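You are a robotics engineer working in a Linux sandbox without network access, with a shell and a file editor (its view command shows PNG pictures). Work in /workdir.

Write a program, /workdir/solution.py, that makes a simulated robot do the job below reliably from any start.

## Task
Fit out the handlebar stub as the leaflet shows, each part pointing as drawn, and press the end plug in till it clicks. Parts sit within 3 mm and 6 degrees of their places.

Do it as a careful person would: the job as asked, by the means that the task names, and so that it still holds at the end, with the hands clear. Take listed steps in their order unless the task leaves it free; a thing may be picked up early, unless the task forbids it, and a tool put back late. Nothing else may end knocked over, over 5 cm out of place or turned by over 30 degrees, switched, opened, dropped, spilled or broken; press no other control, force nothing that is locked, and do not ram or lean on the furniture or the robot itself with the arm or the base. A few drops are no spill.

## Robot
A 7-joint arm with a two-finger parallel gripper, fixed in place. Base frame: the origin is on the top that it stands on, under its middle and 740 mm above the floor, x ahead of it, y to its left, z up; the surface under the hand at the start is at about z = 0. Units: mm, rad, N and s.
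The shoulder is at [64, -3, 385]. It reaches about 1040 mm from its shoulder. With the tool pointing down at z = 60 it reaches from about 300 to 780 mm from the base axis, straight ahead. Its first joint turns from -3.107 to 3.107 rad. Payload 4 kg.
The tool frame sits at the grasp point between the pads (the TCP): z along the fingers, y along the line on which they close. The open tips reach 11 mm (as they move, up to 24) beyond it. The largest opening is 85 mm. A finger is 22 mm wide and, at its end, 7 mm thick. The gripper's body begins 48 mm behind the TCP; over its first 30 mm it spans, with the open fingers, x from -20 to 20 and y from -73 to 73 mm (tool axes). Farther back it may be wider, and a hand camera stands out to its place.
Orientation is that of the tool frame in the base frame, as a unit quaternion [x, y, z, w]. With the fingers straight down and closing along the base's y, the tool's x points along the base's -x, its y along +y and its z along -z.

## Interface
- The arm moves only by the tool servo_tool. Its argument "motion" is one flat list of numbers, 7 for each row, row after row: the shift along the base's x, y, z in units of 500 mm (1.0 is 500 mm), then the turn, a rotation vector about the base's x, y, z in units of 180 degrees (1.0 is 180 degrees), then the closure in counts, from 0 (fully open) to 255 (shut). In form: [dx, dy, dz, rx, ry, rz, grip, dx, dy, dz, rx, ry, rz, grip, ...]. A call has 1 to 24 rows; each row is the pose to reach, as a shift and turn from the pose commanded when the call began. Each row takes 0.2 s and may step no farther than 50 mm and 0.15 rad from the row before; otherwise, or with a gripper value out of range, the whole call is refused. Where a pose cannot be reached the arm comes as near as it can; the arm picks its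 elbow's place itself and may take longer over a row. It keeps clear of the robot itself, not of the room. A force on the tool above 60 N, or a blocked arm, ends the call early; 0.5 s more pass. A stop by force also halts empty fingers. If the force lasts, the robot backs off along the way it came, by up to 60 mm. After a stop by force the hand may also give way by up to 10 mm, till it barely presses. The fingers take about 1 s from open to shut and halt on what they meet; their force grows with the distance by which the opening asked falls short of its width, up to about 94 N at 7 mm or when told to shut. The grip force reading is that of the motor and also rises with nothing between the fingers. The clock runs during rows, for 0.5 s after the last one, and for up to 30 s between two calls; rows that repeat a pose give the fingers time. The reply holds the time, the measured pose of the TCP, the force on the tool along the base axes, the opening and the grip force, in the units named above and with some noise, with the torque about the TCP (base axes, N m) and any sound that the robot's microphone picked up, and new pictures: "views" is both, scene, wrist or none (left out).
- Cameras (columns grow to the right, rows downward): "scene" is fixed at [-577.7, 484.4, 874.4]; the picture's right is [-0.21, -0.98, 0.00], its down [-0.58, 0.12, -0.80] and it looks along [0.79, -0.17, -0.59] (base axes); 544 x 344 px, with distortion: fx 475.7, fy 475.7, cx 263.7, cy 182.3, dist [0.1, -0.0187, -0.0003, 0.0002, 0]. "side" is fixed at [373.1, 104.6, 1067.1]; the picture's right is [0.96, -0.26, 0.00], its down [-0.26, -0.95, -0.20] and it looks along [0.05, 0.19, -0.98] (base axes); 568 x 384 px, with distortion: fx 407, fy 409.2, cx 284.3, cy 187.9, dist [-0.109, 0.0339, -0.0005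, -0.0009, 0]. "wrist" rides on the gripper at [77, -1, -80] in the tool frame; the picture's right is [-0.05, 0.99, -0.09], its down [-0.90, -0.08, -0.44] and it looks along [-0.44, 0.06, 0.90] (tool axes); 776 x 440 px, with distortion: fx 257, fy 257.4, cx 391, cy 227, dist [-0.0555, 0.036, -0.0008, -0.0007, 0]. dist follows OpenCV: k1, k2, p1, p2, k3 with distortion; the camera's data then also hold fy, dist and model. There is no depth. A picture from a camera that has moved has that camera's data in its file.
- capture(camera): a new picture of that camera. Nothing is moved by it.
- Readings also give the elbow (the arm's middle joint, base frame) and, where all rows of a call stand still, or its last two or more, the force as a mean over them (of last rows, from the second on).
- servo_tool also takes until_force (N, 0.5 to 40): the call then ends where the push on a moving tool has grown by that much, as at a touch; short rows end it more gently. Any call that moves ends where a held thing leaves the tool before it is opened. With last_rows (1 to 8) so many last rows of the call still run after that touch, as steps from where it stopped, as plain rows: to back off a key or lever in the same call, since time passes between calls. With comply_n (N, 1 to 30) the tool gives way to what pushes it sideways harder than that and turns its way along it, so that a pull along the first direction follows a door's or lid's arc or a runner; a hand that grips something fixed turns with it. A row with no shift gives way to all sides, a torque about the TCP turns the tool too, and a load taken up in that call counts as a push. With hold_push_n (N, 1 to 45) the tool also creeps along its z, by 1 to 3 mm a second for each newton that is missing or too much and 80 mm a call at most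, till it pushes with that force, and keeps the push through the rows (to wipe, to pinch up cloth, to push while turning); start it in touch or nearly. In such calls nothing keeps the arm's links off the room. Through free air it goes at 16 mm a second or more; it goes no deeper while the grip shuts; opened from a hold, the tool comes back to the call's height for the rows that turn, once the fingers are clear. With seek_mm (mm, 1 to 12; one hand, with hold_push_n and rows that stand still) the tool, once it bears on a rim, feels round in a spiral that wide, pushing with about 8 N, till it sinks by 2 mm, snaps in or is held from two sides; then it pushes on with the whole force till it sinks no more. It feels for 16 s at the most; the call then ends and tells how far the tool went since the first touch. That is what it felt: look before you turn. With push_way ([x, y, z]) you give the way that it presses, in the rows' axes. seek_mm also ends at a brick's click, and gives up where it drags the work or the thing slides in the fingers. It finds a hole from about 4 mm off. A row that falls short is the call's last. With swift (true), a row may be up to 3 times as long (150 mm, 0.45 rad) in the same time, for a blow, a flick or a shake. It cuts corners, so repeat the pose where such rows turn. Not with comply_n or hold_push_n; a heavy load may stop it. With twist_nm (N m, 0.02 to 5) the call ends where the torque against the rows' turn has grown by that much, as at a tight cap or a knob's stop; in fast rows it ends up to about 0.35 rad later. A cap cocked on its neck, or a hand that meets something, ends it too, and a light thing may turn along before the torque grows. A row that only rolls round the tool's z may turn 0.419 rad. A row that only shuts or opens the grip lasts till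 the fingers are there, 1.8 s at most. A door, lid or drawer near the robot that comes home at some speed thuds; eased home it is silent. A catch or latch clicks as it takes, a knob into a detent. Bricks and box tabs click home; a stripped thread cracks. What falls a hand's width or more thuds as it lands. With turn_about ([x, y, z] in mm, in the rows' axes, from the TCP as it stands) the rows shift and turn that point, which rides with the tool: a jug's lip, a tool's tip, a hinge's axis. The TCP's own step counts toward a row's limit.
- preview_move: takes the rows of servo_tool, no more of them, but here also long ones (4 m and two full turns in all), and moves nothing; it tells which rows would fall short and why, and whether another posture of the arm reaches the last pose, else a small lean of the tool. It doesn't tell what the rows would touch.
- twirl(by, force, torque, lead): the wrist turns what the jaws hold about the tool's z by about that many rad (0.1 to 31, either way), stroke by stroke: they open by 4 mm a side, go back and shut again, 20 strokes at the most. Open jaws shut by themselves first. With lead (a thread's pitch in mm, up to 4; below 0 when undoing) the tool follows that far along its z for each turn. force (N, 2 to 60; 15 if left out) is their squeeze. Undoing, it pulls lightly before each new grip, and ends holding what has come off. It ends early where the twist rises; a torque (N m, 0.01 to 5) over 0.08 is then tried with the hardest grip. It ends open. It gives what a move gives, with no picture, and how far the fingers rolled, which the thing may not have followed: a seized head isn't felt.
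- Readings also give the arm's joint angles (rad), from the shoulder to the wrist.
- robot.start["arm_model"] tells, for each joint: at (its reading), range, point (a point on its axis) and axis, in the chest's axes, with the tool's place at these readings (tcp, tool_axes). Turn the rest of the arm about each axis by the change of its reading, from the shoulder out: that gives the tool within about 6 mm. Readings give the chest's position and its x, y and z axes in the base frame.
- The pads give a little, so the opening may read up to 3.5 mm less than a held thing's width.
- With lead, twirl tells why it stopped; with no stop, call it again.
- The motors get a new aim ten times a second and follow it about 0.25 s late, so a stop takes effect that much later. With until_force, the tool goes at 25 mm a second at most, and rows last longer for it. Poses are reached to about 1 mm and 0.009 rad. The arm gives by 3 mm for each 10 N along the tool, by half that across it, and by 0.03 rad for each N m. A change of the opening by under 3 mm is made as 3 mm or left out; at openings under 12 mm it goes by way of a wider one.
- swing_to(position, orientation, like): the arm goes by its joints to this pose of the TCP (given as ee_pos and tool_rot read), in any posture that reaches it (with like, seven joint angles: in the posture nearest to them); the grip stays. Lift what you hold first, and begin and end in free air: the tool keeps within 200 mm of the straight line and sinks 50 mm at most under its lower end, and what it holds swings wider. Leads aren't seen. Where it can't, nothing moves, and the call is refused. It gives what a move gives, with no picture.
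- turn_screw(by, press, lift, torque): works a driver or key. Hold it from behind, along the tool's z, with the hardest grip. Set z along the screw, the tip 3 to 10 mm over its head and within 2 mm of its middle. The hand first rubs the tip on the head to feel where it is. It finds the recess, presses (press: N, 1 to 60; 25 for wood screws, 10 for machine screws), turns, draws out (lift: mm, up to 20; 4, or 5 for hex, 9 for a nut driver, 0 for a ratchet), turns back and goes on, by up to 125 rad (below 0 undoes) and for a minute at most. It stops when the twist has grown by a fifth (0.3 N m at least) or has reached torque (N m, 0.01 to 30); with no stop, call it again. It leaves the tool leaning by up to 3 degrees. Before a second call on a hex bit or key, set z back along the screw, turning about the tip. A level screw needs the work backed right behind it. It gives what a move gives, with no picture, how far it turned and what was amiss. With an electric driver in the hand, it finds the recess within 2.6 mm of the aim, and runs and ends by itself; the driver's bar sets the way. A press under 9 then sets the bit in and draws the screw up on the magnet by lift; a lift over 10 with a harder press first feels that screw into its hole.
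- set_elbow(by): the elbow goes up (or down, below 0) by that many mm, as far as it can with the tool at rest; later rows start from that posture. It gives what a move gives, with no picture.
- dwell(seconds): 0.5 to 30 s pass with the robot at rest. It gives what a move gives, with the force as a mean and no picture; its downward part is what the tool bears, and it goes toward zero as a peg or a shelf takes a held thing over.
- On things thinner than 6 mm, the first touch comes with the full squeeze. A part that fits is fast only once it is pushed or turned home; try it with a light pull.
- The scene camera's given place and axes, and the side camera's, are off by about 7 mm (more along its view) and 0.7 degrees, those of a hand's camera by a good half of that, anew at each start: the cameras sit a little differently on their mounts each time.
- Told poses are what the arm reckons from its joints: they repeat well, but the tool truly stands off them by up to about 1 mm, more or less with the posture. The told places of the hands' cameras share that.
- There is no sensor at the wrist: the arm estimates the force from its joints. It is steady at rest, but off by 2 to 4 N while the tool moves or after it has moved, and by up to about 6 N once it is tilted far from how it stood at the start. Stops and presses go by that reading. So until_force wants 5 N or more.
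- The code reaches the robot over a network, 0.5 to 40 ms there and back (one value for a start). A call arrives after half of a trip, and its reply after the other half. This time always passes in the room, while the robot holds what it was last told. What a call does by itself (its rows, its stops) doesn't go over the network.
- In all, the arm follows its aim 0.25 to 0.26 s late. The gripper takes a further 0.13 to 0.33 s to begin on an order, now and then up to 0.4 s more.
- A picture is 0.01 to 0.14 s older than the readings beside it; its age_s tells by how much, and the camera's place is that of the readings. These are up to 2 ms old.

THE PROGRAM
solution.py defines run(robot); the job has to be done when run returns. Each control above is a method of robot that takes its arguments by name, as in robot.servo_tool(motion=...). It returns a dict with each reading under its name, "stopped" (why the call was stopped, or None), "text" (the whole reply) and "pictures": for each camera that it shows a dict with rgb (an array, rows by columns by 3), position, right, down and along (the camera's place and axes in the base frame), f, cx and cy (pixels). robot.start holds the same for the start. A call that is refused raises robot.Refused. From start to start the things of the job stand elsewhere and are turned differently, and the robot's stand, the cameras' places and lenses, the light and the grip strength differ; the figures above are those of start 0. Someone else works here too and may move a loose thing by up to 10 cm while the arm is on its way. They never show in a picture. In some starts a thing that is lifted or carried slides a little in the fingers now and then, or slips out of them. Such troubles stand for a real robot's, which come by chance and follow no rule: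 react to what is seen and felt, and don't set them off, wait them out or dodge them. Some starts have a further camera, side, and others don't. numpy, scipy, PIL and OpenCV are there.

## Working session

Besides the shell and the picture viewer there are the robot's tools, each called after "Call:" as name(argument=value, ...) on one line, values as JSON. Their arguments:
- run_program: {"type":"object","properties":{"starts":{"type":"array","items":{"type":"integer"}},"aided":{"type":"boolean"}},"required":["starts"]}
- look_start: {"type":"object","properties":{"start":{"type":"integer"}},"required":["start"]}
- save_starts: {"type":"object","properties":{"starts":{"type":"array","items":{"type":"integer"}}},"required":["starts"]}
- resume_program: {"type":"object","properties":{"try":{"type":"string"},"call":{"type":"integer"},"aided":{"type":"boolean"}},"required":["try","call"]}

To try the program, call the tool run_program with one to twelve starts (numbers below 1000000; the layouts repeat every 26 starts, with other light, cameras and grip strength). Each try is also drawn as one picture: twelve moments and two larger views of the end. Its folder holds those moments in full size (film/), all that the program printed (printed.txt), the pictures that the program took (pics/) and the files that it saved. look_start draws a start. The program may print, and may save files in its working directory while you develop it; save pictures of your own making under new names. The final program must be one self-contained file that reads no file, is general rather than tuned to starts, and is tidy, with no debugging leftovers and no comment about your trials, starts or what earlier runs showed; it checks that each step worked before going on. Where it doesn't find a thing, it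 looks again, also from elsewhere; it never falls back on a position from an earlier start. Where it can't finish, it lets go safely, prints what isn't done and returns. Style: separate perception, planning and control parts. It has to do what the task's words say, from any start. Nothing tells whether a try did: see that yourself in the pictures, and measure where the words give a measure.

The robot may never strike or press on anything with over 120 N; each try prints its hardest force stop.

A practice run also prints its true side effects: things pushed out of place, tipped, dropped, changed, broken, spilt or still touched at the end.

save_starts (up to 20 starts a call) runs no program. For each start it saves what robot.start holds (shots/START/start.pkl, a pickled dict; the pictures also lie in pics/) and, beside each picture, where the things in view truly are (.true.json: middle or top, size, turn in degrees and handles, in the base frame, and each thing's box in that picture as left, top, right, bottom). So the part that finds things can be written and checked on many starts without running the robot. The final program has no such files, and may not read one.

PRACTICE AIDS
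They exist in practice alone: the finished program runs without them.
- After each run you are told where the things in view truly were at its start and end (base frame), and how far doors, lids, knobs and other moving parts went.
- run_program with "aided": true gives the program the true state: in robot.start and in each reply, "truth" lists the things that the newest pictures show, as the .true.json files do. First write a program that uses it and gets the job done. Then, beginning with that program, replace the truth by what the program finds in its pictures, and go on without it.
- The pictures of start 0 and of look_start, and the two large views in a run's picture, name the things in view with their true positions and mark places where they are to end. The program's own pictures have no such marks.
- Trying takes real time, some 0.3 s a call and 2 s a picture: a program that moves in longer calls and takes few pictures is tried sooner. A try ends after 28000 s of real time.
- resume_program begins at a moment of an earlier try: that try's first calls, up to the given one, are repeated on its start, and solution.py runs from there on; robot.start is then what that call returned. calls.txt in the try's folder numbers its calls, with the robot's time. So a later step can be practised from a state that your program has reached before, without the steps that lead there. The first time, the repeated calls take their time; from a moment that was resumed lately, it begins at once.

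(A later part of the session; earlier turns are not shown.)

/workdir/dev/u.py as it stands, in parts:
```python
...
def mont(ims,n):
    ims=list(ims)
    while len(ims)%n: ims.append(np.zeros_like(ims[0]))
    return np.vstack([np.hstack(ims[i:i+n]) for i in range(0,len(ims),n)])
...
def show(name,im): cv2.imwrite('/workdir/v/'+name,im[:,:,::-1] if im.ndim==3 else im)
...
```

```bash
cd /workdir && cat src/b_models.py src/c_vision.py
```

```text
# =============================================================================
# Models of the parts, the stub and the hand
# =============================================================================

BORE = 11.45
TUBE_RADIUS = 11.1
TUBE_TOP = 204.0
COLLAR_TOP = 22.0


def sleeve(colour, radius, height):
    """A bored round body, as its chamfered edges show it."""
    return Rod(colour, (0, 0, 0.4), (0, 0, height - 0.4), radius, BORE)


def mark(height, *corners):
    return [(x, y, height) for x, y in corners]


STUB = Shape(
    Box("teal", (-44.8, 44.8), (-34.8, 34.8), (0.3, 7.5)),
    Rod("teal", (0, 0, 7.5), (0, 0, COLLAR_TOP - 0.5), 17),
    Rod("steel", (0, 0, COLLAR_TOP), (0, 0, 186), TUBE_RADIUS, rims=(0,)),
    Rod("steel", (0, 0, 185), (0, 0, TUBE_TOP), TUBE_RADIUS, 9.2, rims=(1,)),
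    marks=[mark(8, (21.6, -5.1), (31, -5.1), (31, -12.3), (44.5, 0), (31, 12.3),
                (31, 5.1), (21.6, 5.1))])


@dataclass(frozen=True, eq=False)
class Kind:
    """A kind of part. Its frame has z along the bore and, once it is fitted as the
    leaflet draws it, x along the arrow on the stub's foot."""

    name: str
    shape: Shape
    height: float
    pinches: tuple = ()
    round: bool = False
    soft: bool = False


BLADE = [(50.1, 0, 14.5), (45.2, 0, 35.4), (46.1, 0, 60.1), (53.1, 0, 90.6), (60.1, 0, 102.6)]

SHIFTER = Kind("gear shifter", Shape(
    sleeve("grey", 15.6, 14),
    Box("grey", (-48.6, -14.6), (-15.1, 15.1), (0.8, 13.5)),
    Box("yellow", (-71.4, -48.6), (-11.7, -5.2), (2.9, 13.1)),
    marks=[mark(14, (-44.4, -6.1), (-22, -6.1), (-22, 6.1), (-44.4, 6.1))]), 14)
LEVER = Kind("brake lever", Shape(
    sleeve("steel", 15.7, 16),
    Box("steel", (-22.7, -15), (-5.6, 5.6), (2.4, 13.4)),
    Box("steel", (15, 58), (-6.4, 6.4), (0.8, 15.2)),
    *[Rod("black", a, b, 5, rims=()) for a, b in zip(BLADE[:3], BLADE[1:4])],
    Rod("black", BLADE[3], BLADE[4], 5, rims=(1,))), 16)
BELL = Kind("bell", Shape(
    sleeve("black", 15, 12),
    Box("black", (-5.8, 5.8), (-22.1, -14), (0.6, 4)),
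    Box("black", (-5.8, 5.8), (-22.1, -19), (4, 25.4)),
    Rod("brass", (0, -22.1, 21.4), (0, -27.8, 21.4), 17.6, rims=(0,)),
    Dome("brass", (0, -27.3, 21.4), (0, -40.8, 21.4), 17.6)), 12)
RING = Kind("lock ring", Shape(sleeve("orange", 16, 10)), 10, round=True)
GRIP = Kind("rubber grip", Shape(sleeve("black", 15.5, 96)), 96, round=True, soft=True)
BAR_END = Kind("bar end", Shape(
    sleeve("blue", 16.5, 24),
    Box("blue", (-23, -15.5), (-5.7, 5.7), (6.2, 17.8)),
    Rod("blue", (13, 0, 12), (114.1, 0, 12), 11.1, rims=(1,))), 24)
PLUG = Kind("end plug", Shape(
    Rod("white", (0, 0, 0.3), (0, 0, 7.8), 14),
    Rod("white", (0, 0, -14), (0, 0, 0.3), 8.3, rims=(0,))), 9, round=True)

LEAFLET_ORDER = (SHIFTER, LEVER, BELL, RING, GRIP, RING, BAR_END, PLUG)

OPENINGS, COUNTS = (0, 13.1, 31.1, 52.4, 69.5, 85.2), (255, 215, 160, 100, 50, 0)
PAD_WIDTH, PAD_LENGTH = 22, 37.5


def finger_reach(opening):
    """How far the finger tips stand beyond the TCP: they swing on links."""
    return 24 - 57.15 + np.sqrt(57.15 ** 2 - (opening / 2 - 6.2) ** 2)


def link(a, b, width, thickness):
    """A bar of a finger's linkage between two (y, z) places of the tool frame."""
    a, b = np.array([0, *a]), np.array([0, *b])
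    slant = turn(X * np.arctan2(a[1] - b[1], b[2] - a[2]))
    return Box("black", (-width / 2, width / 2), (-thickness / 2, thickness / 2),
               (-4, np.linalg.norm(b - a) + 4), Pose(slant, a))


def finger_solids(opening):
    tip, y = finger_reach(opening), opening / 2
    knee = np.interp(opening, (13, 85), (56, 63)), np.interp(opening, (13, 85), (-63, -84))
    solids = []
    for side in (-1, 1):
        solids += [
            Box("black", (-11, 11), (side * y, side * (y + 7)), (tip - PAD_LENGTH, tip)),
            Box("black", (-7.5, 7.5), (side * (y + 6), side * (y + 13)), (tip - 42, tip - 4.5)),
            link((side * (y + 7.5), tip - 45), (side * (y + 24), tip - 48), 27, 13),
            link((side * (y + 7), tip - 45), (side * 12.7, -76), 37, 12),
            link((side * (y + 25), tip - 48), (side * knee[0], knee[1]), 39, 12),
            link((side * 30, -84), (side * knee[0], knee[1]), 20, 20)]
    return solids


def wrist_solids(camera):
    """What the hand has behind its fingers, given the camera's pose in the tool frame."""
    return [Box("black", (-16, 16), (-24, 24), (-70, -48)),
            Box("black", (-18, 18), (-42, 42), (-100, -66)),
            Rod("black", (0, 0, -97), (0, 0, -250), 39),
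            Rod("white", (0, 0, -245), (0, 0, -350), 52),
            Box("black", (-55, -33), (-18, 18), (-116, -79)),
            Box("white", (30, 77), (-47, 47), (-162, -136)),
            Box("black", (-13, 13), (-13, 13), (-27, -1), camera),
            Rod("black", (35, 0, -117), camera((0, 0, -18)), 7)]


# =============================================================================
# Perception: pictures, and fitting shapes to their edges
# =============================================================================

def sample(image, pixels):
    """The image's values at an array of (column, row) positions."""
    flat_list = np.ascontiguousarray(pixels, np.float32).reshape(-1, 2)
    count = len(flat_list)
    padded = np.zeros((count // 1024 + 1, 1024, 2), np.float32)
    padded.reshape(-1, 2)[:count] = flat_list
    values = cv2.remap(image, padded, None, cv2.INTER_LINEAR, borderMode=cv2.BORDER_REPLICATE)
    return values.reshape(-1, *image.shape[2:])[:count].reshape(pixels.shape[:-1] + image.shape[2:])


class Mount:
    """How far a camera truly sits from its told place, along and round its own axes."""

    def __init__(self):
        self.error = np.zeros(6)

    @property
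    def pose(self):
        return Pose(turn(self.error[3:]), self.error[:3])


class View:
    """A picture with its camera's data, and the hand as it stood in it."""

    def __init__(self, picture, mount, hand=None):
        self.rgb = np.ascontiguousarray(picture["rgb"], np.uint8)
        axes = np.transpose([picture["right"], picture["down"], picture["along"]])
        self.told = Pose(Rotation.from_matrix(axes).as_matrix(), picture["position"])
        self.focus = np.array([picture["f"], picture.get("fy", picture["f"])])
        self.centre = np.array([picture["cx"], picture["cy"]])
        self.lens = np.array(picture.get("dist", np.zeros(5)), float)
        self.mount, self.hand = mount, hand

    @property
    def pose(self):
        return self.told @ self.mount.pose

    def project(self, points):
        q = self.pose.local(points)
        depth = np.maximum(q[..., 2], 1.0)
        x, y = q[..., 0] / depth, q[..., 1] / depth
        k1, k2, p1, p2, k3 = self.lens
        r = np.minimum(x * x + y * y, 8.0)
        gain = np.maximum(1 + r * (k1 + r * (k2 + r * k3)), 0.7)
        skew = np.where(r < 8.0, 2 * (p1 * y + p2 * x), 0)
        bent = np.stack([x * (gain + skew) + p2 * r, y * (gain + skew) + p1 * r], -1)
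        return bent * self.focus + self.centre

    def contains(self, pixels, margin=2):
        rows, columns = self.rgb.shape[:2]
        return ((pixels[..., 0] > margin) & (pixels[..., 0] < columns - 1 - margin)
                & (pixels[..., 1] > margin) & (pixels[..., 1] < rows - 1 - margin))

    @cached_property
    def tone(self):
        return cv2.GaussianBlur(self.rgb.astype(np.float32), (0, 0), 0.6)

    @cached_property
    def grain(self):
        """The usual change of tone from pixel to pixel where there is no edge."""
        return float(np.median(np.linalg.norm(np.diff(self.tone[::4], axis=1), axis=2)))


class Outline:
    """The edges of a body that one view shows, to be matched with the picture."""

    def __init__(self, body, view, screens=()):
        eye = view.pose.p
        pixel = np.linalg.norm(body.middle - eye) / view.focus[0]
        points, directions = body.shape.edges(body.own(eye), 1.5 if pixel < 0.9 else 2.5)
        world = body.point(points)
        seen = view.contains(view.project(world), 4)
        for screen in [view.hand, *screens]:
            if screen is not None and seen.any():
                seen[seen] = ~screen.hides(world[seen], eye)
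        self.view, self.points, self.directions = view, points[seen], directions[seen]
        self.share_seen = seen.mean()

    def trace(self, body):
        """The edge points in the room and the picture, their normals and weights."""
        world = body.point(self.points)
        pixels = self.view.project(world)
        along = self.view.project(body.point(self.points + 0.1 * self.directions)) - pixels
        weights = np.minimum(np.linalg.norm(along, axis=1) * 10, 1)
        return world, pixels, unit(along)[:, ::-1] * (1, -1), weights

    def edges_near(self, pixels, normals, reach):
        """Offsets along the normals, and how surely the picture has an edge at each."""
        steps = np.arange(-np.ceil(reach) - 1, np.ceil(reach) + 1.1, 0.5)
        line = pixels[:, None] + steps[:, None] * normals[:, None]
        aside = normals[:, None, ::-1] * (1, -1)
        left, middle, right = (sample(self.view.tone, line + k * aside) for k in (-1, 0, 1))
        mean = (left + middle + right) / 3
        across = np.linalg.norm(mean[:, 2:] - mean[:, :-2], axis=2)
        along = np.linalg.norm(right - left, axis=2)[:, 2:-2] / 2
        before, here, after = across[:, :-2], across[:, 1:-1], across[:, 2:]
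        peak = (here > before) & (here >= after)
        fine = 0.25 * (after - before) / np.maximum(2 * here - before - after, 1e-9)
        floor = 1.8 * self.view.grain + 0.5 + 0.03 * mean[:, 2:-2].mean(2)
        sure = (here ** 2 / (here ** 2 + 2 * along ** 2 + floor ** 2)) ** 2
        return steps[2:-2] + fine * peak, sure * peak

    def match(self, body, blur):
        """Points, their pull in px per mm of shift, the offsets found and weights."""
        world, pixels, normals, weights = self.trace(body)
        pull = np.stack([((self.view.project(world + 0.1 * e) - pixels) * normals).sum(1)
                         for e in (X, Y, Z)], 1) * 10
        offsets, sure = self.edges_near(pixels, normals, 2.5 * blur)
        votes = sure * np.exp(-0.5 * (offsets / blur) ** 2)
        total = votes.sum(1) + 1e-9
        return world, pull, (votes * offsets).sum(1) / total, weights * total / (total + 0.2)

    def support(self, body):
        """How much of the outline lies on edges of the picture, and how much there is."""
        _, pixels, normals, weights = self.trace(body)
        offsets, sure = self.edges_near(pixels, normals, 2.5)
        return (sure * np.exp(-0.5 * offsets ** 2)).max(1) @ weights, weights.sum()
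```

```bash
cd /workdir && cat src/d_find.py src/h_plan.py src/m_control.py; cat dev/u.py; tail -60 solution.py
```

```text
def spot_stub_feet(views):
    """Places where a teal plate stands out from a warmer top, the likeliest first."""
    pitch = 6.0
    span = np.arange(-840, 841, pitch)
    places = lattice(span, span, [3.0])[:, :, 0]
    offsets = lattice(*[np.arange(-15, 16) * pitch] * 2)
    radius = np.linalg.norm(offsets, axis=2)
    sector = np.floor(np.arctan2(offsets[..., 1], offsets[..., 0]) / (np.pi / 3)) % 6
    masks = [radius < 38] + [(radius > 64) & (radius < 90) & (sector == k) for k in range(6)]
    total, count = 0, 0.3
    for view in views:
        pixels = view.project(places)
        red, green, blue = np.moveaxis(np.log(sample(view.tone, pixels) + 8), 2, 0)
        teal = np.clip(green - red - 2 * np.maximum(blue - green - 0.2, 0), -0.3, 0.4)
        means = [cv2.filter2D(teal, -1, (m / m.sum()).astype(np.float32)) for m in masks]
        seen = view.contains(pixels, 8)
        total += seen * np.tanh(np.maximum(means[0] - np.sort(means[1:], 0)[-2], 0) / 0.2)
        count += seen
    score = total / count * (np.abs(np.linalg.norm(places, axis=2) - 540) < 280)
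    peaks = (score == ndimage.maximum_filter(score, 25)) & (score > 0.12)
    return places[peaks][np.argsort(-score[peaks])], -np.sort(-score[peaks])


# =============================================================================
# Planning
# =============================================================================

def tool_turn(yaw, lean=0.0):
    """The tool pointing down with its camera toward yaw; a lean lowers the camera."""
    return turn(Z * yaw) @ turn(Y * lean) @ np.diag([1.0, -1.0, -1.0])


class Kinematics:
    """The arm's postures with the elbow up."""

    def __init__(self, start):
        model = start["arm_model"]
        chest = Pose(np.transpose(start["chest axes"]), start["chest position"])
        self.known = np.array(model["at"])
        self.limits = np.array(model["range"])
        self.pivots, self.axes = chest(model["point"]), unit(model["axis"]) @ chest.R.T
        self.tool = Pose(Rotation.from_quat(start["tool_rot"]).as_matrix(), chest(model["tcp"]))
        self.stretched, pivots, axes = self.forward(np.zeros(7))
        self.senses = np.sign(axes[:, 1] + axes[:, 2])
        self.shoulder = np.append(pivots[0, :2], pivots[1, 2])
        self.sideways = pivots[5, 1] - pivots[0, 1]
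        self.upper, self.fore, self.hand = np.diff([*pivots[1::2, 2], self.stretched.p[2]])

    def forward(self, joints):
        """The tool's pose, and each joint's pivot and axis."""
        moved, pivots, axes = Pose(), [], []
        for pivot, axis, angle in zip(self.pivots, self.axes, joints - self.known):
            pivots.append(moved(pivot))
            axes.append(moved.R @ axis)
            moved = moved @ Pose().turned(turn(axis * angle), pivot)
        return moved @ self.tool, np.array(pivots), np.array(axes)

    def posture(self, tool):
        """Joint angles for the tool's pose, or None if it isn't well within reach."""
        wrist = tool((0, 0, -self.hand)) - self.shoulder
        radius = np.hypot(wrist[0], wrist[1])
        if radius < 130:
            return None
        out = np.sqrt(radius ** 2 - self.sideways ** 2)
        span = np.hypot(out, wrist[2])
        if span > self.upper + self.fore - 14:
            return None
        waist = bearing(wrist) - np.arcsin(self.sideways / radius)
        elbow = np.arccos((span ** 2 - self.upper ** 2 - self.fore ** 2)
                          / (2 * self.upper * self.fore))
        lift = np.arctan2(out, wrist[2]) - np.arctan2(
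            self.fore * np.sin(elbow), self.upper + self.fore * np.cos(elbow))
        rest = (turn(Z * waist) @ turn(Y * (lift + elbow))).T @ tool.R @ self.stretched.R.T
        joints = self.senses * [waist, lift, 0, elbow, np.arctan2(rest[1, 2], rest[0, 2]),
                                angle_between(rest[:, 2], Z), np.arctan2(rest[2, 1], -rest[2, 0])]
        room = np.minimum(joints - self.limits[:, 0], self.limits[:, 1] - joints)
        return joints if room.min() > 0.1 and abs(joints[5]) > 0.2 else None


# =============================================================================
# Control
# =============================================================================

class Setback(Exception):
    """A step didn't work; it may be tried again."""


class Arm:
    """Moves the arm and the fingers, and takes the pictures."""

    def __init__(self, robot):
        self.robot, self.reading = robot, robot.start
        self.aim, self.asked_opening = self.pose, self.opening
        self.mount = Mount()
        self.sounds = []

    @property
    def pose(self):
        return Pose(Rotation.from_quat(self.reading["tool_rot"]).as_matrix(),
                    self.reading["ee_pos"])

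    @property
    def opening(self):
        return self.reading["grip_width"]

    def swing(self, tool, joints):
        self.reading = self.robot.swing_to(position=tool.p.tolist(), orientation=Rotation.from_matrix(tool.R).as_quat().tolist(), like=joints.tolist())
        self.aim = tool
import pickle, json, numpy as np, cv2, glob
def mont(ims,n):
    ims=list(ims)
    while len(ims)%n: ims.append(np.zeros_like(ims[0]))
    return np.vstack([np.hstack(ims[i:i+n]) for i in range(0,len(ims),n)])
def proj(c,P):
    R=np.array([c['right'],c['down'],c['along']]); X=(np.asarray(P,float)-c['position'])@R.T
    x=X[...,0]/X[...,2]; y=X[...,1]/X[...,2]; r=x*x+y*y; k1,k2,p1,p2,k3=c['dist']
    g=1+k1*r+k2*r*r
    return np.stack([c['f']*(x*g+2*p1*x*y+p2*(r+2*x*x))+c['cx'],c['fy']*(y*g+p1*(r+2*y*y)+2*p2*x*y)+c['cy']],-1)
def show(name,im): cv2.imwrite('/workdir/v/'+name,im[:,:,::-1] if im.ndim==3 else im)
def warp(c,P):
    uv=proj(c,P).astype(np.float32); return cv2.remap(c['rgb'],uv[...,0],uv[...,1],cv2.INTER_CUBIC)
def ray(c,uv):
    K=np.array([[c['f'],0,c['cx']],[0,c['fy'],c['cy']],[0,0,1]])
    n=cv2.undistortPointsIter(np.asarray(uv,float).reshape(-1,1,2),K,np.array(c['dist']),None,None,(3,30,1e-8))[:,0]
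    return np.c_[n,np.ones(len(n))]@np.array([c['right'],c['down'],c['along']])
def onz(c,uv,z):
    d=ray(c,uv); return c['position']+d*((z-c['position'][2])/d[:,2])[:,None]
def truth(i):
    T={}
    for f in glob.glob(f'/workdir/shots/{i}/pics/*.true.json'):
        for t in json.load(open(f))['things']: T[(t['name'],tuple(t['centre']))]=t
    return list(T.values())
def start(i): return pickle.load(open(f'/workdir/shots/{i}/start.pkl','rb'))
from scipy.spatial.transform import Rotation as Rot
def plane(c,o,ex,ey,xr,yr,k=2,grid=20,gamma=1):
    xs=np.arange(xr[0],xr[1],1/k); ys=np.arange(yr[0],yr[1],1/k)
    P=np.asarray(o)+xs[None,:,None]*np.asarray(ex)+ys[:,None,None]*np.asarray(ey)
    im=(255*(warp(c,P)/255.)**gamma).astype(np.uint8); g=im.copy()
    for x in range(int(np.ceil(xr[0]/grid))*grid,xr[1],grid):
        u=int((x-xr[0])*k); cv2.line(g,(u,0),(u,9999),(0,255,255),1); cv2.putText(im,str(x),(u+1,10),0,0.35,(255,255,0)); cv2.putText(g,str(x),(u+1,10),0,0.35,(255,255,0))
    for y in range(int(np.ceil(yr[0]/grid))*grid,yr[1],grid):
        v=int((y-yr[0])*k); cv2.line(g,(0,v),(9999,v),(0,255,255),1); cv2.putText(im,str(y),(0,v-2),0,0.35,(255,255,0)); cv2.putText(g,str(y),(0,v-2),0,0.35,(255,255,0))
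    return cv2.addWeighted(im,0.75,g,0.25,0)
        if span > self.upper + self.fore - 14:
            return None
        waist = bearing(wrist) - np.arcsin(self.sideways / radius)
        elbow = np.arccos((span ** 2 - self.upper ** 2 - self.fore ** 2)
                          / (2 * self.upper * self.fore))
        lift = np.arctan2(out, wrist[2]) - np.arctan2(
            self.fore * np.sin(elbow), self.upper + self.fore * np.cos(elbow))
        rest = (turn(Z * waist) @ turn(Y * (lift + elbow))).T @ tool.R @ self.stretched.R.T
        joints = self.senses * [waist, lift, 0, elbow, np.arctan2(rest[1, 2], rest[0, 2]),
                                angle_between(rest[:, 2], Z), np.arctan2(rest[2, 1], -rest[2, 0])]
        room = np.minimum(joints - self.limits[:, 0], self.limits[:, 1] - joints)
        return joints if room.min() > 0.1 and abs(joints[5]) > 0.2 else None


# =============================================================================
# Control
# =============================================================================

class Setback(Exception):
    """A step didn't work; it may be tried again."""


class Arm:
    """Moves the arm and the fingers, and takes the pictures."""

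    def __init__(self, robot):
        self.robot, self.reading = robot, robot.start
        self.aim, self.asked_opening = self.pose, self.opening
        self.mount = Mount()
        self.sounds = []

    @property
    def pose(self):
        return Pose(Rotation.from_quat(self.reading["tool_rot"]).as_matrix(),
                    self.reading["ee_pos"])

    @property
    def opening(self):
        return self.reading["grip_width"]

    def swing(self, tool, joints):
        self.reading = self.robot.swing_to(position=tool.p.tolist(), orientation=Rotation.from_matrix(tool.R).as_quat().tolist(), like=joints.tolist())
        self.aim = tool
import pickle
def run(robot):
    arm=Arm(robot); kin=Kinematics(robot.start)
    V=[View(p,Mount()) for p in robot.start['pictures'].values()]
    p,sc=spot_stub_feet(V); c=p[0]; b=bearing(c-kin.shoulder)
    sg=np.sign(robot.start['joint angles'][6]); log=[robot.start]
    for a,rad,z,lean in [(a,160,345,-10) for a in (150,90,30,-30,-90,-150)]+[(a,15,265,0) for a in (-120,0,120)]:
        yaw=b+sg*a*DEG
        for r in np.arange(rad,-50,-15):
            t=Pose(tool_turn(yaw,lean*DEG),c+r*heading(yaw)+Z*z); q=kin.posture(t)
            if q is not None: break
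        else: print('none',a); continue
        try: arm.swing(t,q)
        except robot.Refused as e: print('ref',a,e); continue
        r=dict(arm.reading); r['pictures']=robot.capture(camera='wrist')['pictures']; log.append(r)
        if r['stopped'] or np.abs(q-r['joint angles']).max()>0.25: print(a,r['stopped'],q.round(2),r['joint angles'])
    pickle.dump(log,open('log.pkl','wb'))
```

```bash
cd /workdir && cat dev/lib0.py; cat dev/measure.py; ls runs/008_start0 runs/007_start28; cat runs/008_start0/calls.txt | head -30; python -c "
import json
print(json.dumps(json.load(open('shots/0/pics/000_side.true.json')))[:2500])"
```

```text
import numpy as np, pickle, cv2
from scipy.spatial.transform import Rotation as Rot
def rv(v): return cv2.Rodrigues(np.asarray(v,float))[0]
def rz(a): return rv([0,0,a])
def logm(R): return Rot.from_matrix(R).as_rotvec()
def tool(yaw,tilt=0):
    "tool x at yaw (deg); tilt>0 lowers the camera side"
    return rz(np.radians(yaw))@rv([0,np.radians(tilt),0])@np.diag([1.,-1,-1])
class Kin:
    def __init__(s,st):
        m=st['arm_model']; c=np.array(st['chest position'])
        s.q0=np.array(m['at']); s.P=np.array(m['point'])+c; s.A=np.array(m['axis']); s.A/=np.linalg.norm(s.A,axis=1)[:,None]
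        s.t=np.array(m['tcp'])+c; s.R=Rot.from_quat(st['tool_rot']).as_matrix(); s.rng=np.array(m['range'])
    def fk(s,q):
        R=np.eye(3); t=np.zeros(3); P=[];A=[]
        for i in range(7):
            P.append(R@s.P[i]+t); A.append(R@s.A[i])
            Ri=rv(s.A[i]*(q[i]-s.q0[i])); t=t+R@(s.P[i]-Ri@s.P[i]); R=R@Ri
        return R@s.t+t,R@s.R,np.array(P),np.array(A)
    def ik(s,p,R):
        w=p-R[:,2]*310; az=np.arctan2(w[1],w[0]-60); y=np.arctan2(R[1,0],R[0,0])
        q=np.array([az,0.6,0,1.4,0,1.1,(y-az+np.pi)%(2*np.pi)-np.pi])
        for it in range(60):
            t,Rq,P,A=s.fk(q)
            e=np.r_[(p-t)/300,logm(R@Rq.T)]
            if np.abs(e).max()<1e-4: break
            J=np.vstack([np.cross(A,t-P).T/300,A.T]); J[:,2]=0
            d=J.T@np.linalg.solve(J@J.T+1e-3*np.eye(6),e)
            q=q+d*min(1,0.4/np.abs(d).max())
        q=(q+np.pi)%(2*np.pi)-np.pi
        return q,np.abs(e).max()
class Arm:
    def __init__(s,robot):
        s.r=robot; s.last=robot.start; s.log=[]
        s.kin=Kin(robot.start) if 'arm_model' in robot.start else None
        s.sync(); s.g=0
        w=robot.start['pictures'].get('wrist')
        if w:
            s.cp=s.R.T@(w['position']-s.p); s.cR=s.R.T@np.array([w['right'],w['down'],w['along']]).T
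    def sync(s):
        s.p=np.array(s.last['ee_pos'],float); s.R=Rot.from_quat(s.last['tool_rot']).as_matrix()
    def swing(s,p,R):
        p=np.array(p,float); q,e=s.kin.ik(p,R)
        try: s.last=s.r.swing_to(position=[float(x) for x in p],orientation=[float(x) for x in Rot.from_matrix(R).as_quat()],like=[float(x) for x in q])
        except s.r.Refused as ex:
            print('refused',ex,q.round(2),e); return None
        s.p=p; s.R=R
        print('swing',q.round(2),round(e,4),s.last['joint angles'],s.err(),s.last['time_s'],s.last['stopped'])
        return s.last
    def err(s):
        return (np.array(s.last['ee_pos'])-s.p).round(1), np.degrees(logm(Rot.from_quat(s.last['tool_rot']).as_matrix()@s.R.T)).round(2)
    def move(s,p=None,R=None,g=None,step=45,hold=0,**kw):
        p=s.p if p is None else np.array(p,float); R=s.R if R is None else R
        if g is not None: s.g=g
        while True:
            d=p-s.p; w=logm(R@s.R.T)
            n=max(1,int(np.ceil(max(np.linalg.norm(d)/step,np.linalg.norm(w)/0.14))))
            m=min(n,24-hold); rows=[]
            for i in list(range(1,m+1))+[m]*hold:
                rows+=list(d*i/n/500)+list(w*i/n/np.pi)+[s.g]
            k=dict(kw)
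            if m<n: k.pop('views',None)
            s.last=s.r.servo_tool(motion=[float(x) for x in rows],**k)
            s.p=s.p+d*m/n; s.R=rv(w*m/n)@s.R
            if s.last['pictures']: s.log.append(s.last)
            if s.last['stopped'] or 'out of reach' in s.last['text']:
                print('STOP',s.last['stopped'],[l for l in s.last['text'].split('\n') if 'reach' in l])
                s.sync()
                return s.last
            if m==n: return s.last
    def brief(s,tag=''):
        r=s.last
        known=('stopped','text','time_s','ee_pos','tool_rot','wrist_force','wrist_torque','grip_width','grip_force','joint angles','elbow','chest position','chest axes','pictures','truth')
        print(tag,r['time_s'],r['ee_pos'],*s.err(),'F',r['wrist_force'],r['wrist_torque'],'w',r['grip_width'],r['grip_force'],{k:v for k,v in r.items() if k not in known})
    def viewpose(s,target,R,dist,up=0.0):
        "tcp so that target is on the optical axis (shifted up in picture)"
        d=s.cR@np.array([0,-up,1.]); d/=np.linalg.norm(d)
        return np.array(target)-R@(s.cp+d*dist)
    def save(s): pickle.dump(s.log,open('log.pkl','wb'))
import sys; sys.path.insert(0,'/workdir/dev')
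from u import *
from sol import *
L=pickle.load(open('/workdir/runs/005_start28/log.pkl','rb'))
m=Mount(); V=[View(r['pictures']['wrist'],m) for r in L]
S=144/137
def from_truth(shape,t,s,z0):
    c=(shape.corners.min(0)+shape.corners.max(0))/2*s
    R=turn(Z*t['yaw']*DEG); p=np.array(t['centre'])-R@c; p[2]=z0
    return Body(shape,Pose(R,p),s)
N={'gear shifter':SHIFTER,'brake lever':LEVER,'brass bell':BELL,'lock ring':RING,'rubber grip':GRIP,'blue bar end':BAR,'end plug':PLUG}
B=[from_truth(N[t['name']],t,S,-9) for t in truth(28) if t['name'] in N]
B.append(Body(STUB,Pose(turn(Z*-1*DEG),(403,304,-9)),S))
def overlay(v,bodies,box=None,k=3,screens=()):
    if box is None:
        uv=v.project(bodies[0].corners); c=(uv.min(0)+uv.max(0))/2; h=(uv.max(0)-uv.min(0)).max()/2+8; k=380/(2*h); o=c-h
    M=np.array([[k,0,-o[0]*k],[0,k,-o[1]*k]])
    im=cv2.warpAffine((255*(v.rgb/255.)**0.7).astype(np.uint8),M,(380,380),flags=cv2.INTER_CUBIC)
    for b in bodies:
        O=Outline(b,v,screens)
        for p in (v.project(b.point(O.points))-o)*k: cv2.circle(im,(int(p[0]*16),int(p[1]*16)),12,(0,255,0),-1,cv2.LINE_AA,4)
    return im
def bundle(B,idx,blurs,cam=True):
    for blur in blurs:
        OO={(i,j):Outline(B[i],v,[b for b in B if b is not B[i]]) for i in idx for j,v in enumerate(V)}
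        for it in range(3):
            n=len(B)*3+8; H=np.eye(n)*1e-3; g=np.zeros(n); ss=0;sw=0
            for (i,j),O in OO.items():
                if len(O.points)<10: continue
                w,pull,off,wt=O.match(B[i],blur); J=np.zeros((len(w),n)); C=V[j].pose
                wt=wt*(V[j].project(w)[:,1]<270)
                J[:,3*i:3*i+2]=pull[:,:2]; J[:,3*i+2]=np.cross(w-B[i].pose.p,pull)[:,2]/100
                if cam:
                    J[:,-8]=pull[:,2]; J[:,-6:-3]=-pull@C.R; J[:,-3:]=-np.cross(w-C.p,pull)@C.R/100
                H+=J.T@(J*wt[:,None]); g+=J.T@(wt*off); ss+=wt@off**2; sw+=wt.sum()
            d=np.linalg.solve(H+np.eye(n)*0.1,g)
            for i in range(len(B)): B[i]=B[i].at(Pose(turn(Z*d[3*i+2]/100)@B[i].pose.R,B[i].pose.p+[d[3*i],d[3*i+1],d[-8]]))
            m.error+=np.r_[d[-6:-3],d[-3:]/100]
        print(blur,np.sqrt(ss/sw).round(3),m.error[:3].round(2),(m.error[3:]/DEG).round(2),B[0].pose.p[2].round(2))
if __name__=='__main__':
    idx=[i for i,b in enumerate(B) if b.shape in (RING,GRIP,PLUG)]
    bundle(B,idx,[6,4,3,2,1.5,1,0.7])
    bundle(B,[i for i in range(len(B)) if i not in idx],[4,2,1],False)
    for b in B: print(b.pose.p.round(1),bearing(b.pose.R[:,0])/DEG)
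    pickle.dump((m.error,[(b.pose.R,b.pose.p) for b in B]),open('/workdir/dev/cal28.pkl','wb'))
    K={'shifter':SHIFTER,'bell':BELL,'bar':BAR,'lever':LEVER,'plug':PLUG,'grip':GRIP,'top':STUB,'plate':STUB}
    ims=[overlay(V[j],[b for b in B if b.shape is K[L[j]['name']]]) for j in (0,1,3,4,5,8,10,11,13,15,19,21)]
    show('a.jpg',mont(ims,4))
runs/007_start28:
calls.txt
film
film.png
log.pkl
pics
printed.txt
solution.py

runs/008_start0:
calls.txt
film
film.png
log.pkl
pics
printed.txt
solution.py
1 2.1 s swing_to
2 2.1 s capture
3 5.9 s swing_to
4 5.9 s capture
5 9.4 s swing_to
6 9.4 s capture
7 12.7 s swing_to
8 12.7 s capture
9 16.2 s swing_to
10 16.2 s capture
11 20.1 s swing_to
12 20.1 s capture
13 22.1 s swing_to
14 22.1 s capture
15 28.8 s swing_to
16 28.8 s capture
17 35.4 s swing_to
18 35.4 s capture
{"time_s": 0.0, "things": [{"name": "gear shifter", "centre": [436.0, 219.0, 7.0], "size": [84.0, 31.0, 13.0], "yaw": 64.0, "tilt": 0, "foot_top_z": [0.0, 13.0], "box": [290, 207, 304, 239]}, {"name": "brake lever", "centre": [479.0, 441.0, 50.0], "size": [84.0, 30.0, 100.0], "yaw": -68.0, "tilt": 0, "foot_top_z": [0.0, 100.0], "box": [279, 126, 301, 152]}, {"name": "brass bell", "centre": [288.0, 412.0, 19.0], "size": [34.0, 53.0, 38.0], "yaw": -139.0, "tilt": 0, "foot_top_z": [0.0, 37.0], "box": [213, 157, 233, 176]}, {"name": "lock ring", "centre": [657.0, 321.0, 5.0], "size": [31.0, 31.0, 10.0], "yaw": -64.0, "tilt": 0, "foot_top_z": [0.0, 10.0], "box": [359, 159, 371, 171]}, {"name": "rubber grip", "centre": [143.0, 333.0, 45.0], "size": [30.0, 30.0, 91.0], "yaw": 31.0, "tilt": 0, "foot_top_z": [0.0, 91.0], "box": [163, 198, 183, 215]}, {"name": "lock ring", "centre": [538.0, 163.0, 5.0], "size": [31.0, 31.0, 10.0], "yaw": 38.0, "tilt": 0, "foot_top_z": [0.0,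 10.0], "box": [334, 228, 346, 239]}, {"name": "blue bar end", "centre": [617.0, 238.0, 11.0], "size": [131.0, 32.0, 23.0], "yaw": 12.0, "tilt": 1, "foot_top_z": [-1.0, 23.0], "box": [338, 183, 383, 212]}, {"name": "end plug", "centre": [382.0, 394.0, 11.0], "size": [27.0, 27.0, 22.0], "yaw": -112.0, "tilt": 0, "foot_top_z": [0.0, 22.0], "box": [254, 159, 265, 169]}, {"name": "brass thumb nut", "centre": [83.0, 282.0, 110.0], "size": [32.0, 32.0, 16.0], "yaw": 6.0, "tilt": 0, "foot_top_z": [102.0, 117.0], "box": [140, 223, 154, 237]}, {"name": "clamping flange", "centre": [83.0, 282.0, 97.0], "size": [36.0, 36.0, 9.0], "yaw": 6.0, "tilt": 0, "foot_top_z": [92.0, 101.0], "box": [143, 223, 157, 239]}, {"name": "felt wheel", "centre": [83.0, 282.0, 83.0], "size": [56.0, 56.0, 18.0], "yaw": 6.0, "tilt": 0, "foot_top_z": [74.0, 92.0], "box": [139, 219, 163, 243]}, {"name": "worn wheel", "centre": [83.0, 282.0, 65.0], "size": [56.0, 56.0, 18.0], "yaw": 6.0, "tilt": 0, "foot_top_z": [56.0, 74.0], "box": [153, 222, 165, 243]}, {"name": "arbor shaft", "centre": [83.0, 282.0, 62.0], "size": [22.0, 25.0, 113.0], "yaw": 6.0, "tilt": 0, "foot_top_z": [6.0, 119.0]}]}
```

```bash
cd /workdir && cat > dev/m1.py <<'E'
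import sys; sys.path.insert(0,'/workdir/dev')
from u import *
L=pickle.load(open(f'/workdir/runs/008_start{sys.argv[1]}/log.pkl','rb'))
ims=[r['pictures']['wrist']['rgb'] for r in L[1:]]
m=mont(ims,3); show('a.png',cv2.resize(m,None,fx=1800/m.shape[1],fy=1800/m.shape[1],interpolation=cv2.INTER_AREA))
E
python dev/m1.py 0
```

```text
(no output)
```

View /workdir/v/a.png

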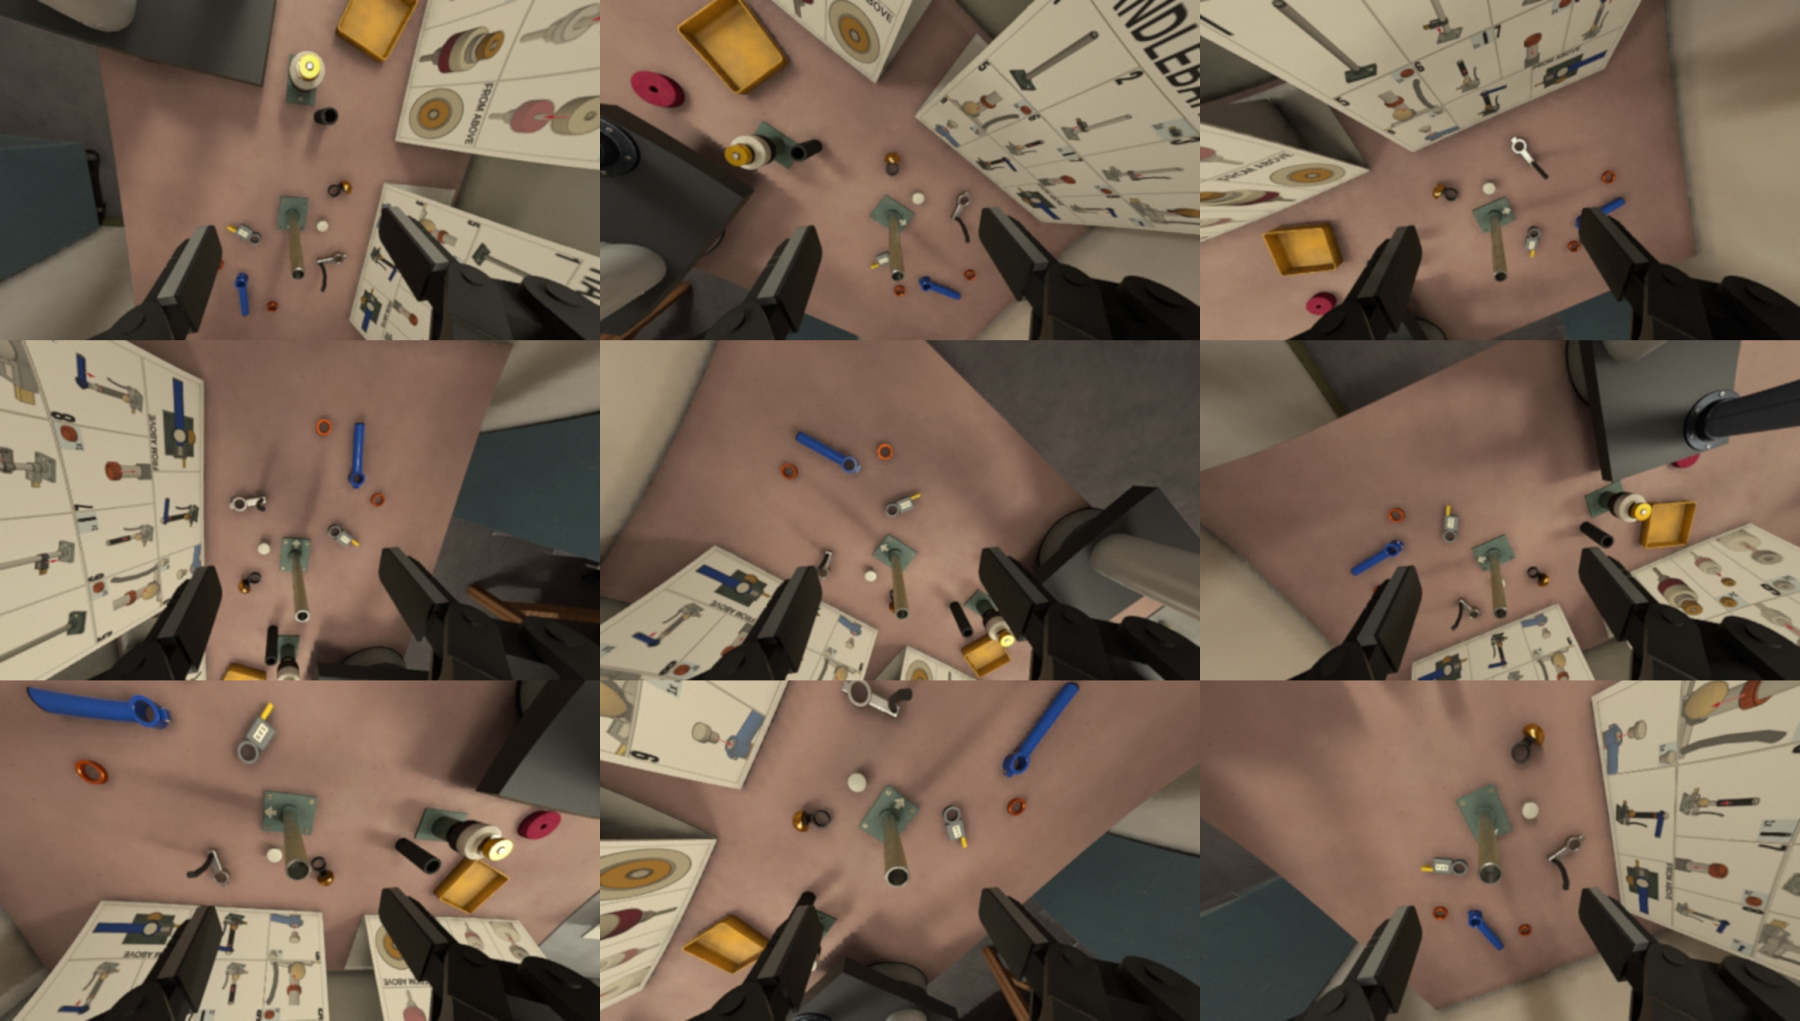

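```bash
cd /workdir && cat > dev/m2.py <<'E'
import sys; sys.path.insert(0,'/workdir/dev')
from u import *
ims=[]
for s in (0,1,3,4,5,7,9,12,13,17,25,36):
    L=pickle.load(open(f'/workdir/runs/008_start{s}/log.pkl','rb'))
    im=L[int(sys.argv[1])]['pictures']['wrist']['rgb']; print(s,im.shape,L[1]['pictures']['wrist']['f'],len(L))
    im=cv2.resize(im,(620,352),interpolation=cv2.INTER_AREA).copy(); cv2.putText(im,str(s),(5,25),0,0.9,(0,255,0),2); ims.append(im)
show('a.png',mont(ims,3))
E
python dev/m2.py 3
```

```text
0 (440, 776, 3) 257.0 10
1 (440, 776, 3) 256.5 10
3 (440, 776, 3) 255.2 10
4 (440, 776, 3) 236.9 10
5 (440, 776, 3) 193.2 10
7 (440, 776, 3) 211.8 10
9 (440, 776, 3) 169.7 10
12 (440, 776, 3) 204.3 10
13 (440, 776, 3) 184.5 10
17 (440, 776, 3) 169.8 10
25 (440, 776, 3) 168.8 10
36 (440, 776, 3) 225.0 10
```

View /workdir/v/a.png

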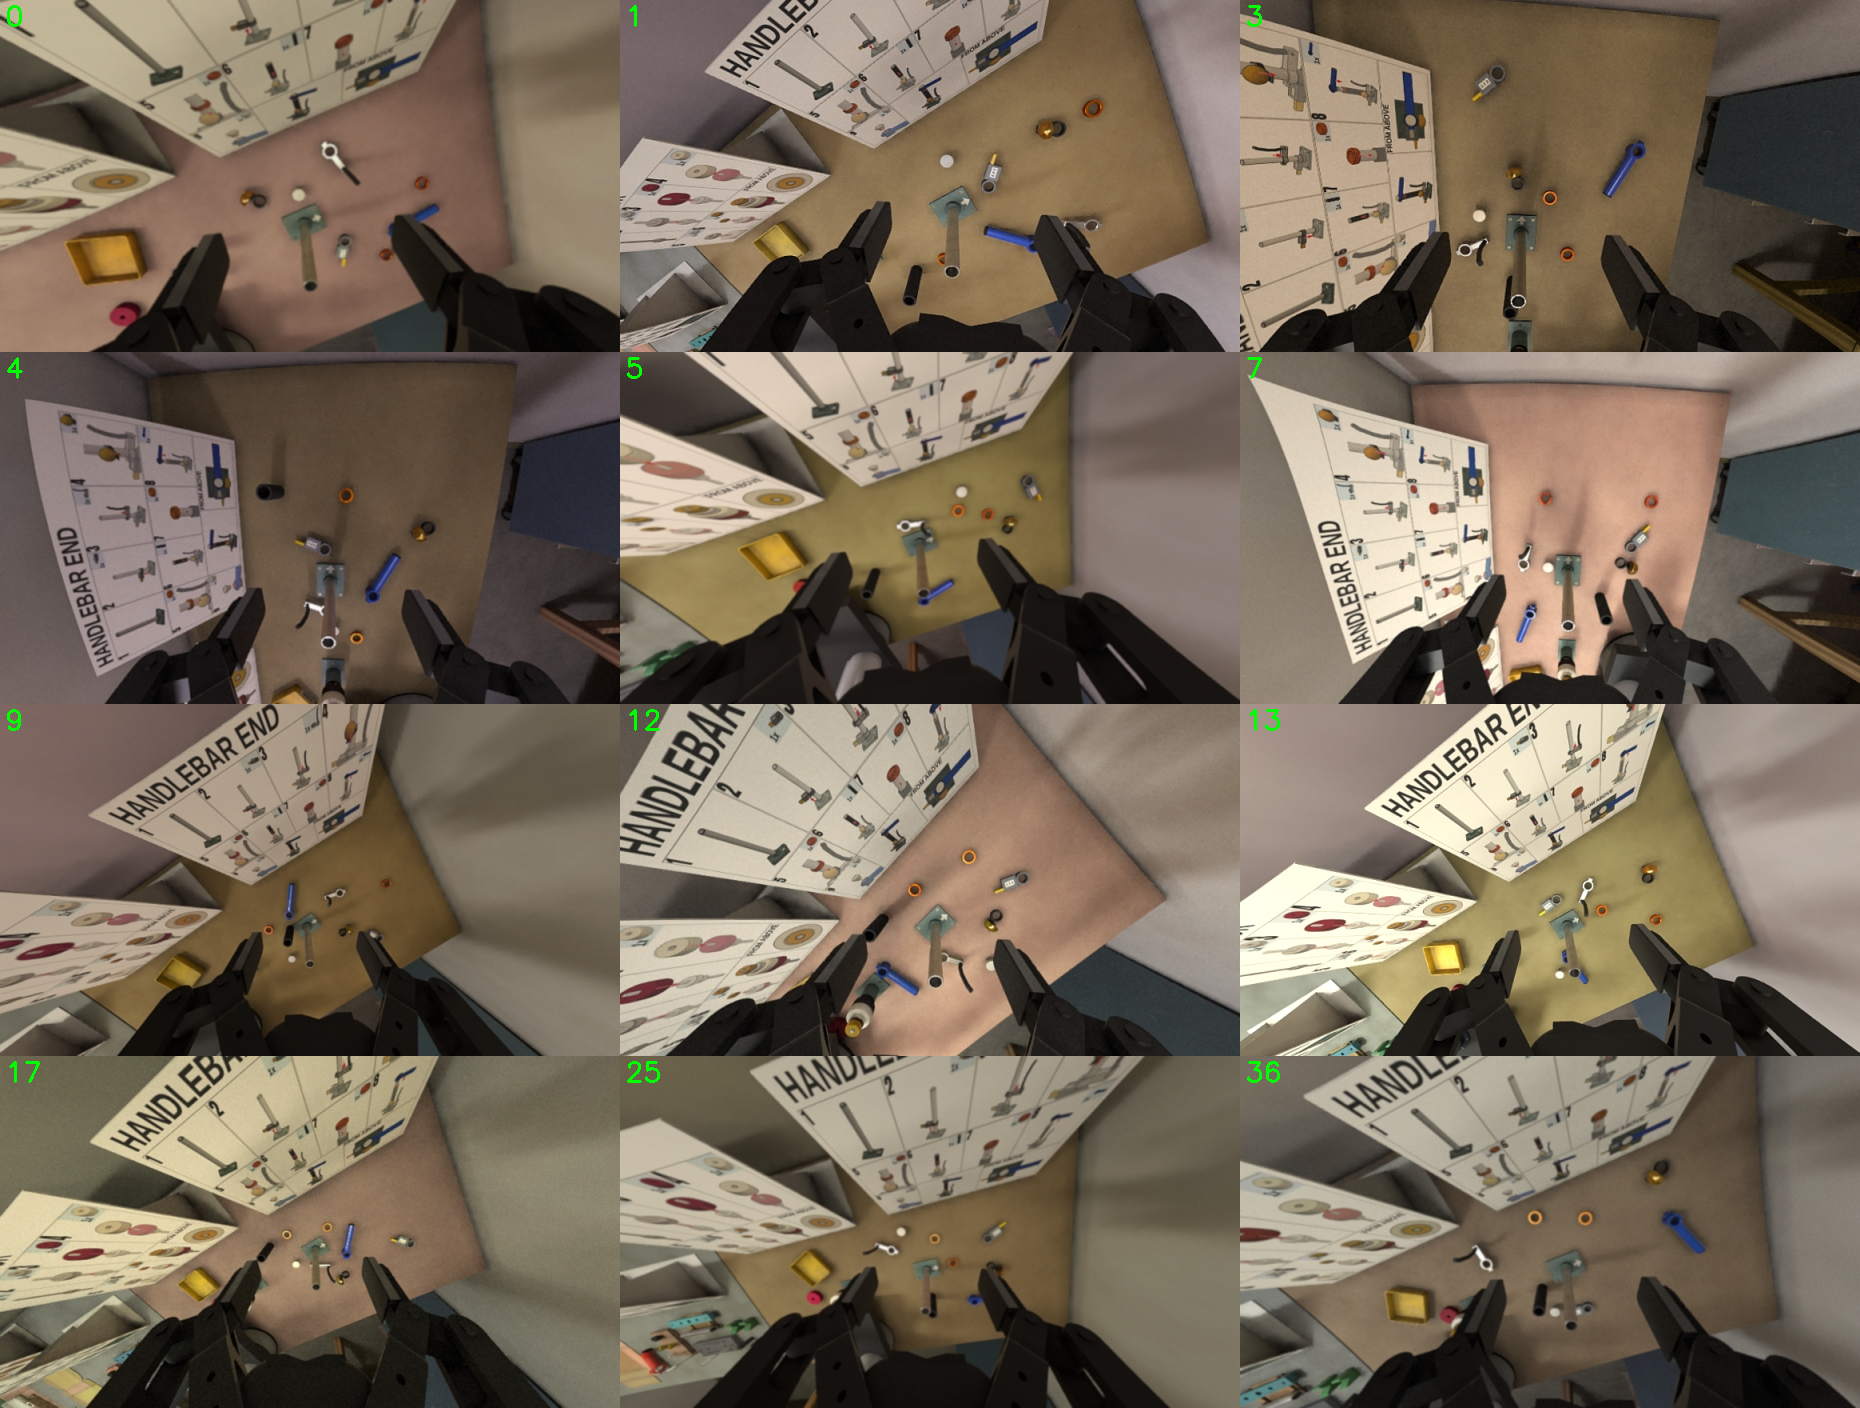

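```bash
cd /workdir && ls runs/003_start8/pics runs/004_start8/pics v | head -70
```

```text
runs/003_start8/pics:
000_scene.json
000_scene.png
000_side.json
000_side.png
000_wrist.json
000_wrist.png
001_scene.json
001_scene.png
001_wrist.json
001_wrist.png
002_scene.json
002_scene.png
002_wrist.json
002_wrist.png
003_wrist.json
003_wrist.png
004_wrist.json
004_wrist.png
005_wrist.json
005_wrist.png
006_wrist.json
006_wrist.png
008_wrist.json
008_wrist.png
009_wrist.json
009_wrist.png
010_wrist.json
010_wrist.png
012_wrist.json
012_wrist.png
013_wrist.json
013_wrist.png
014_wrist.json
014_wrist.png
016_wrist.json
016_wrist.png
017_wrist.json
017_wrist.png
018_wrist.json
018_wrist.png

runs/004_start8/pics:
000_scene.json
000_scene.png
000_side.json
000_side.png
000_wrist.json
000_wrist.png
004_wrist.json
004_wrist.png
005_wrist.json
005_wrist.png
006_wrist.json
006_wrist.png
008_wrist.json
008_wrist.png
009_wrist.json
009_wrist.png

v:
a.jpg
a.png
b.jpg
scene0.jpg
scene1.jpg
scene2.jpg
side0.jpg
side1.jpg
side2.jpg
```

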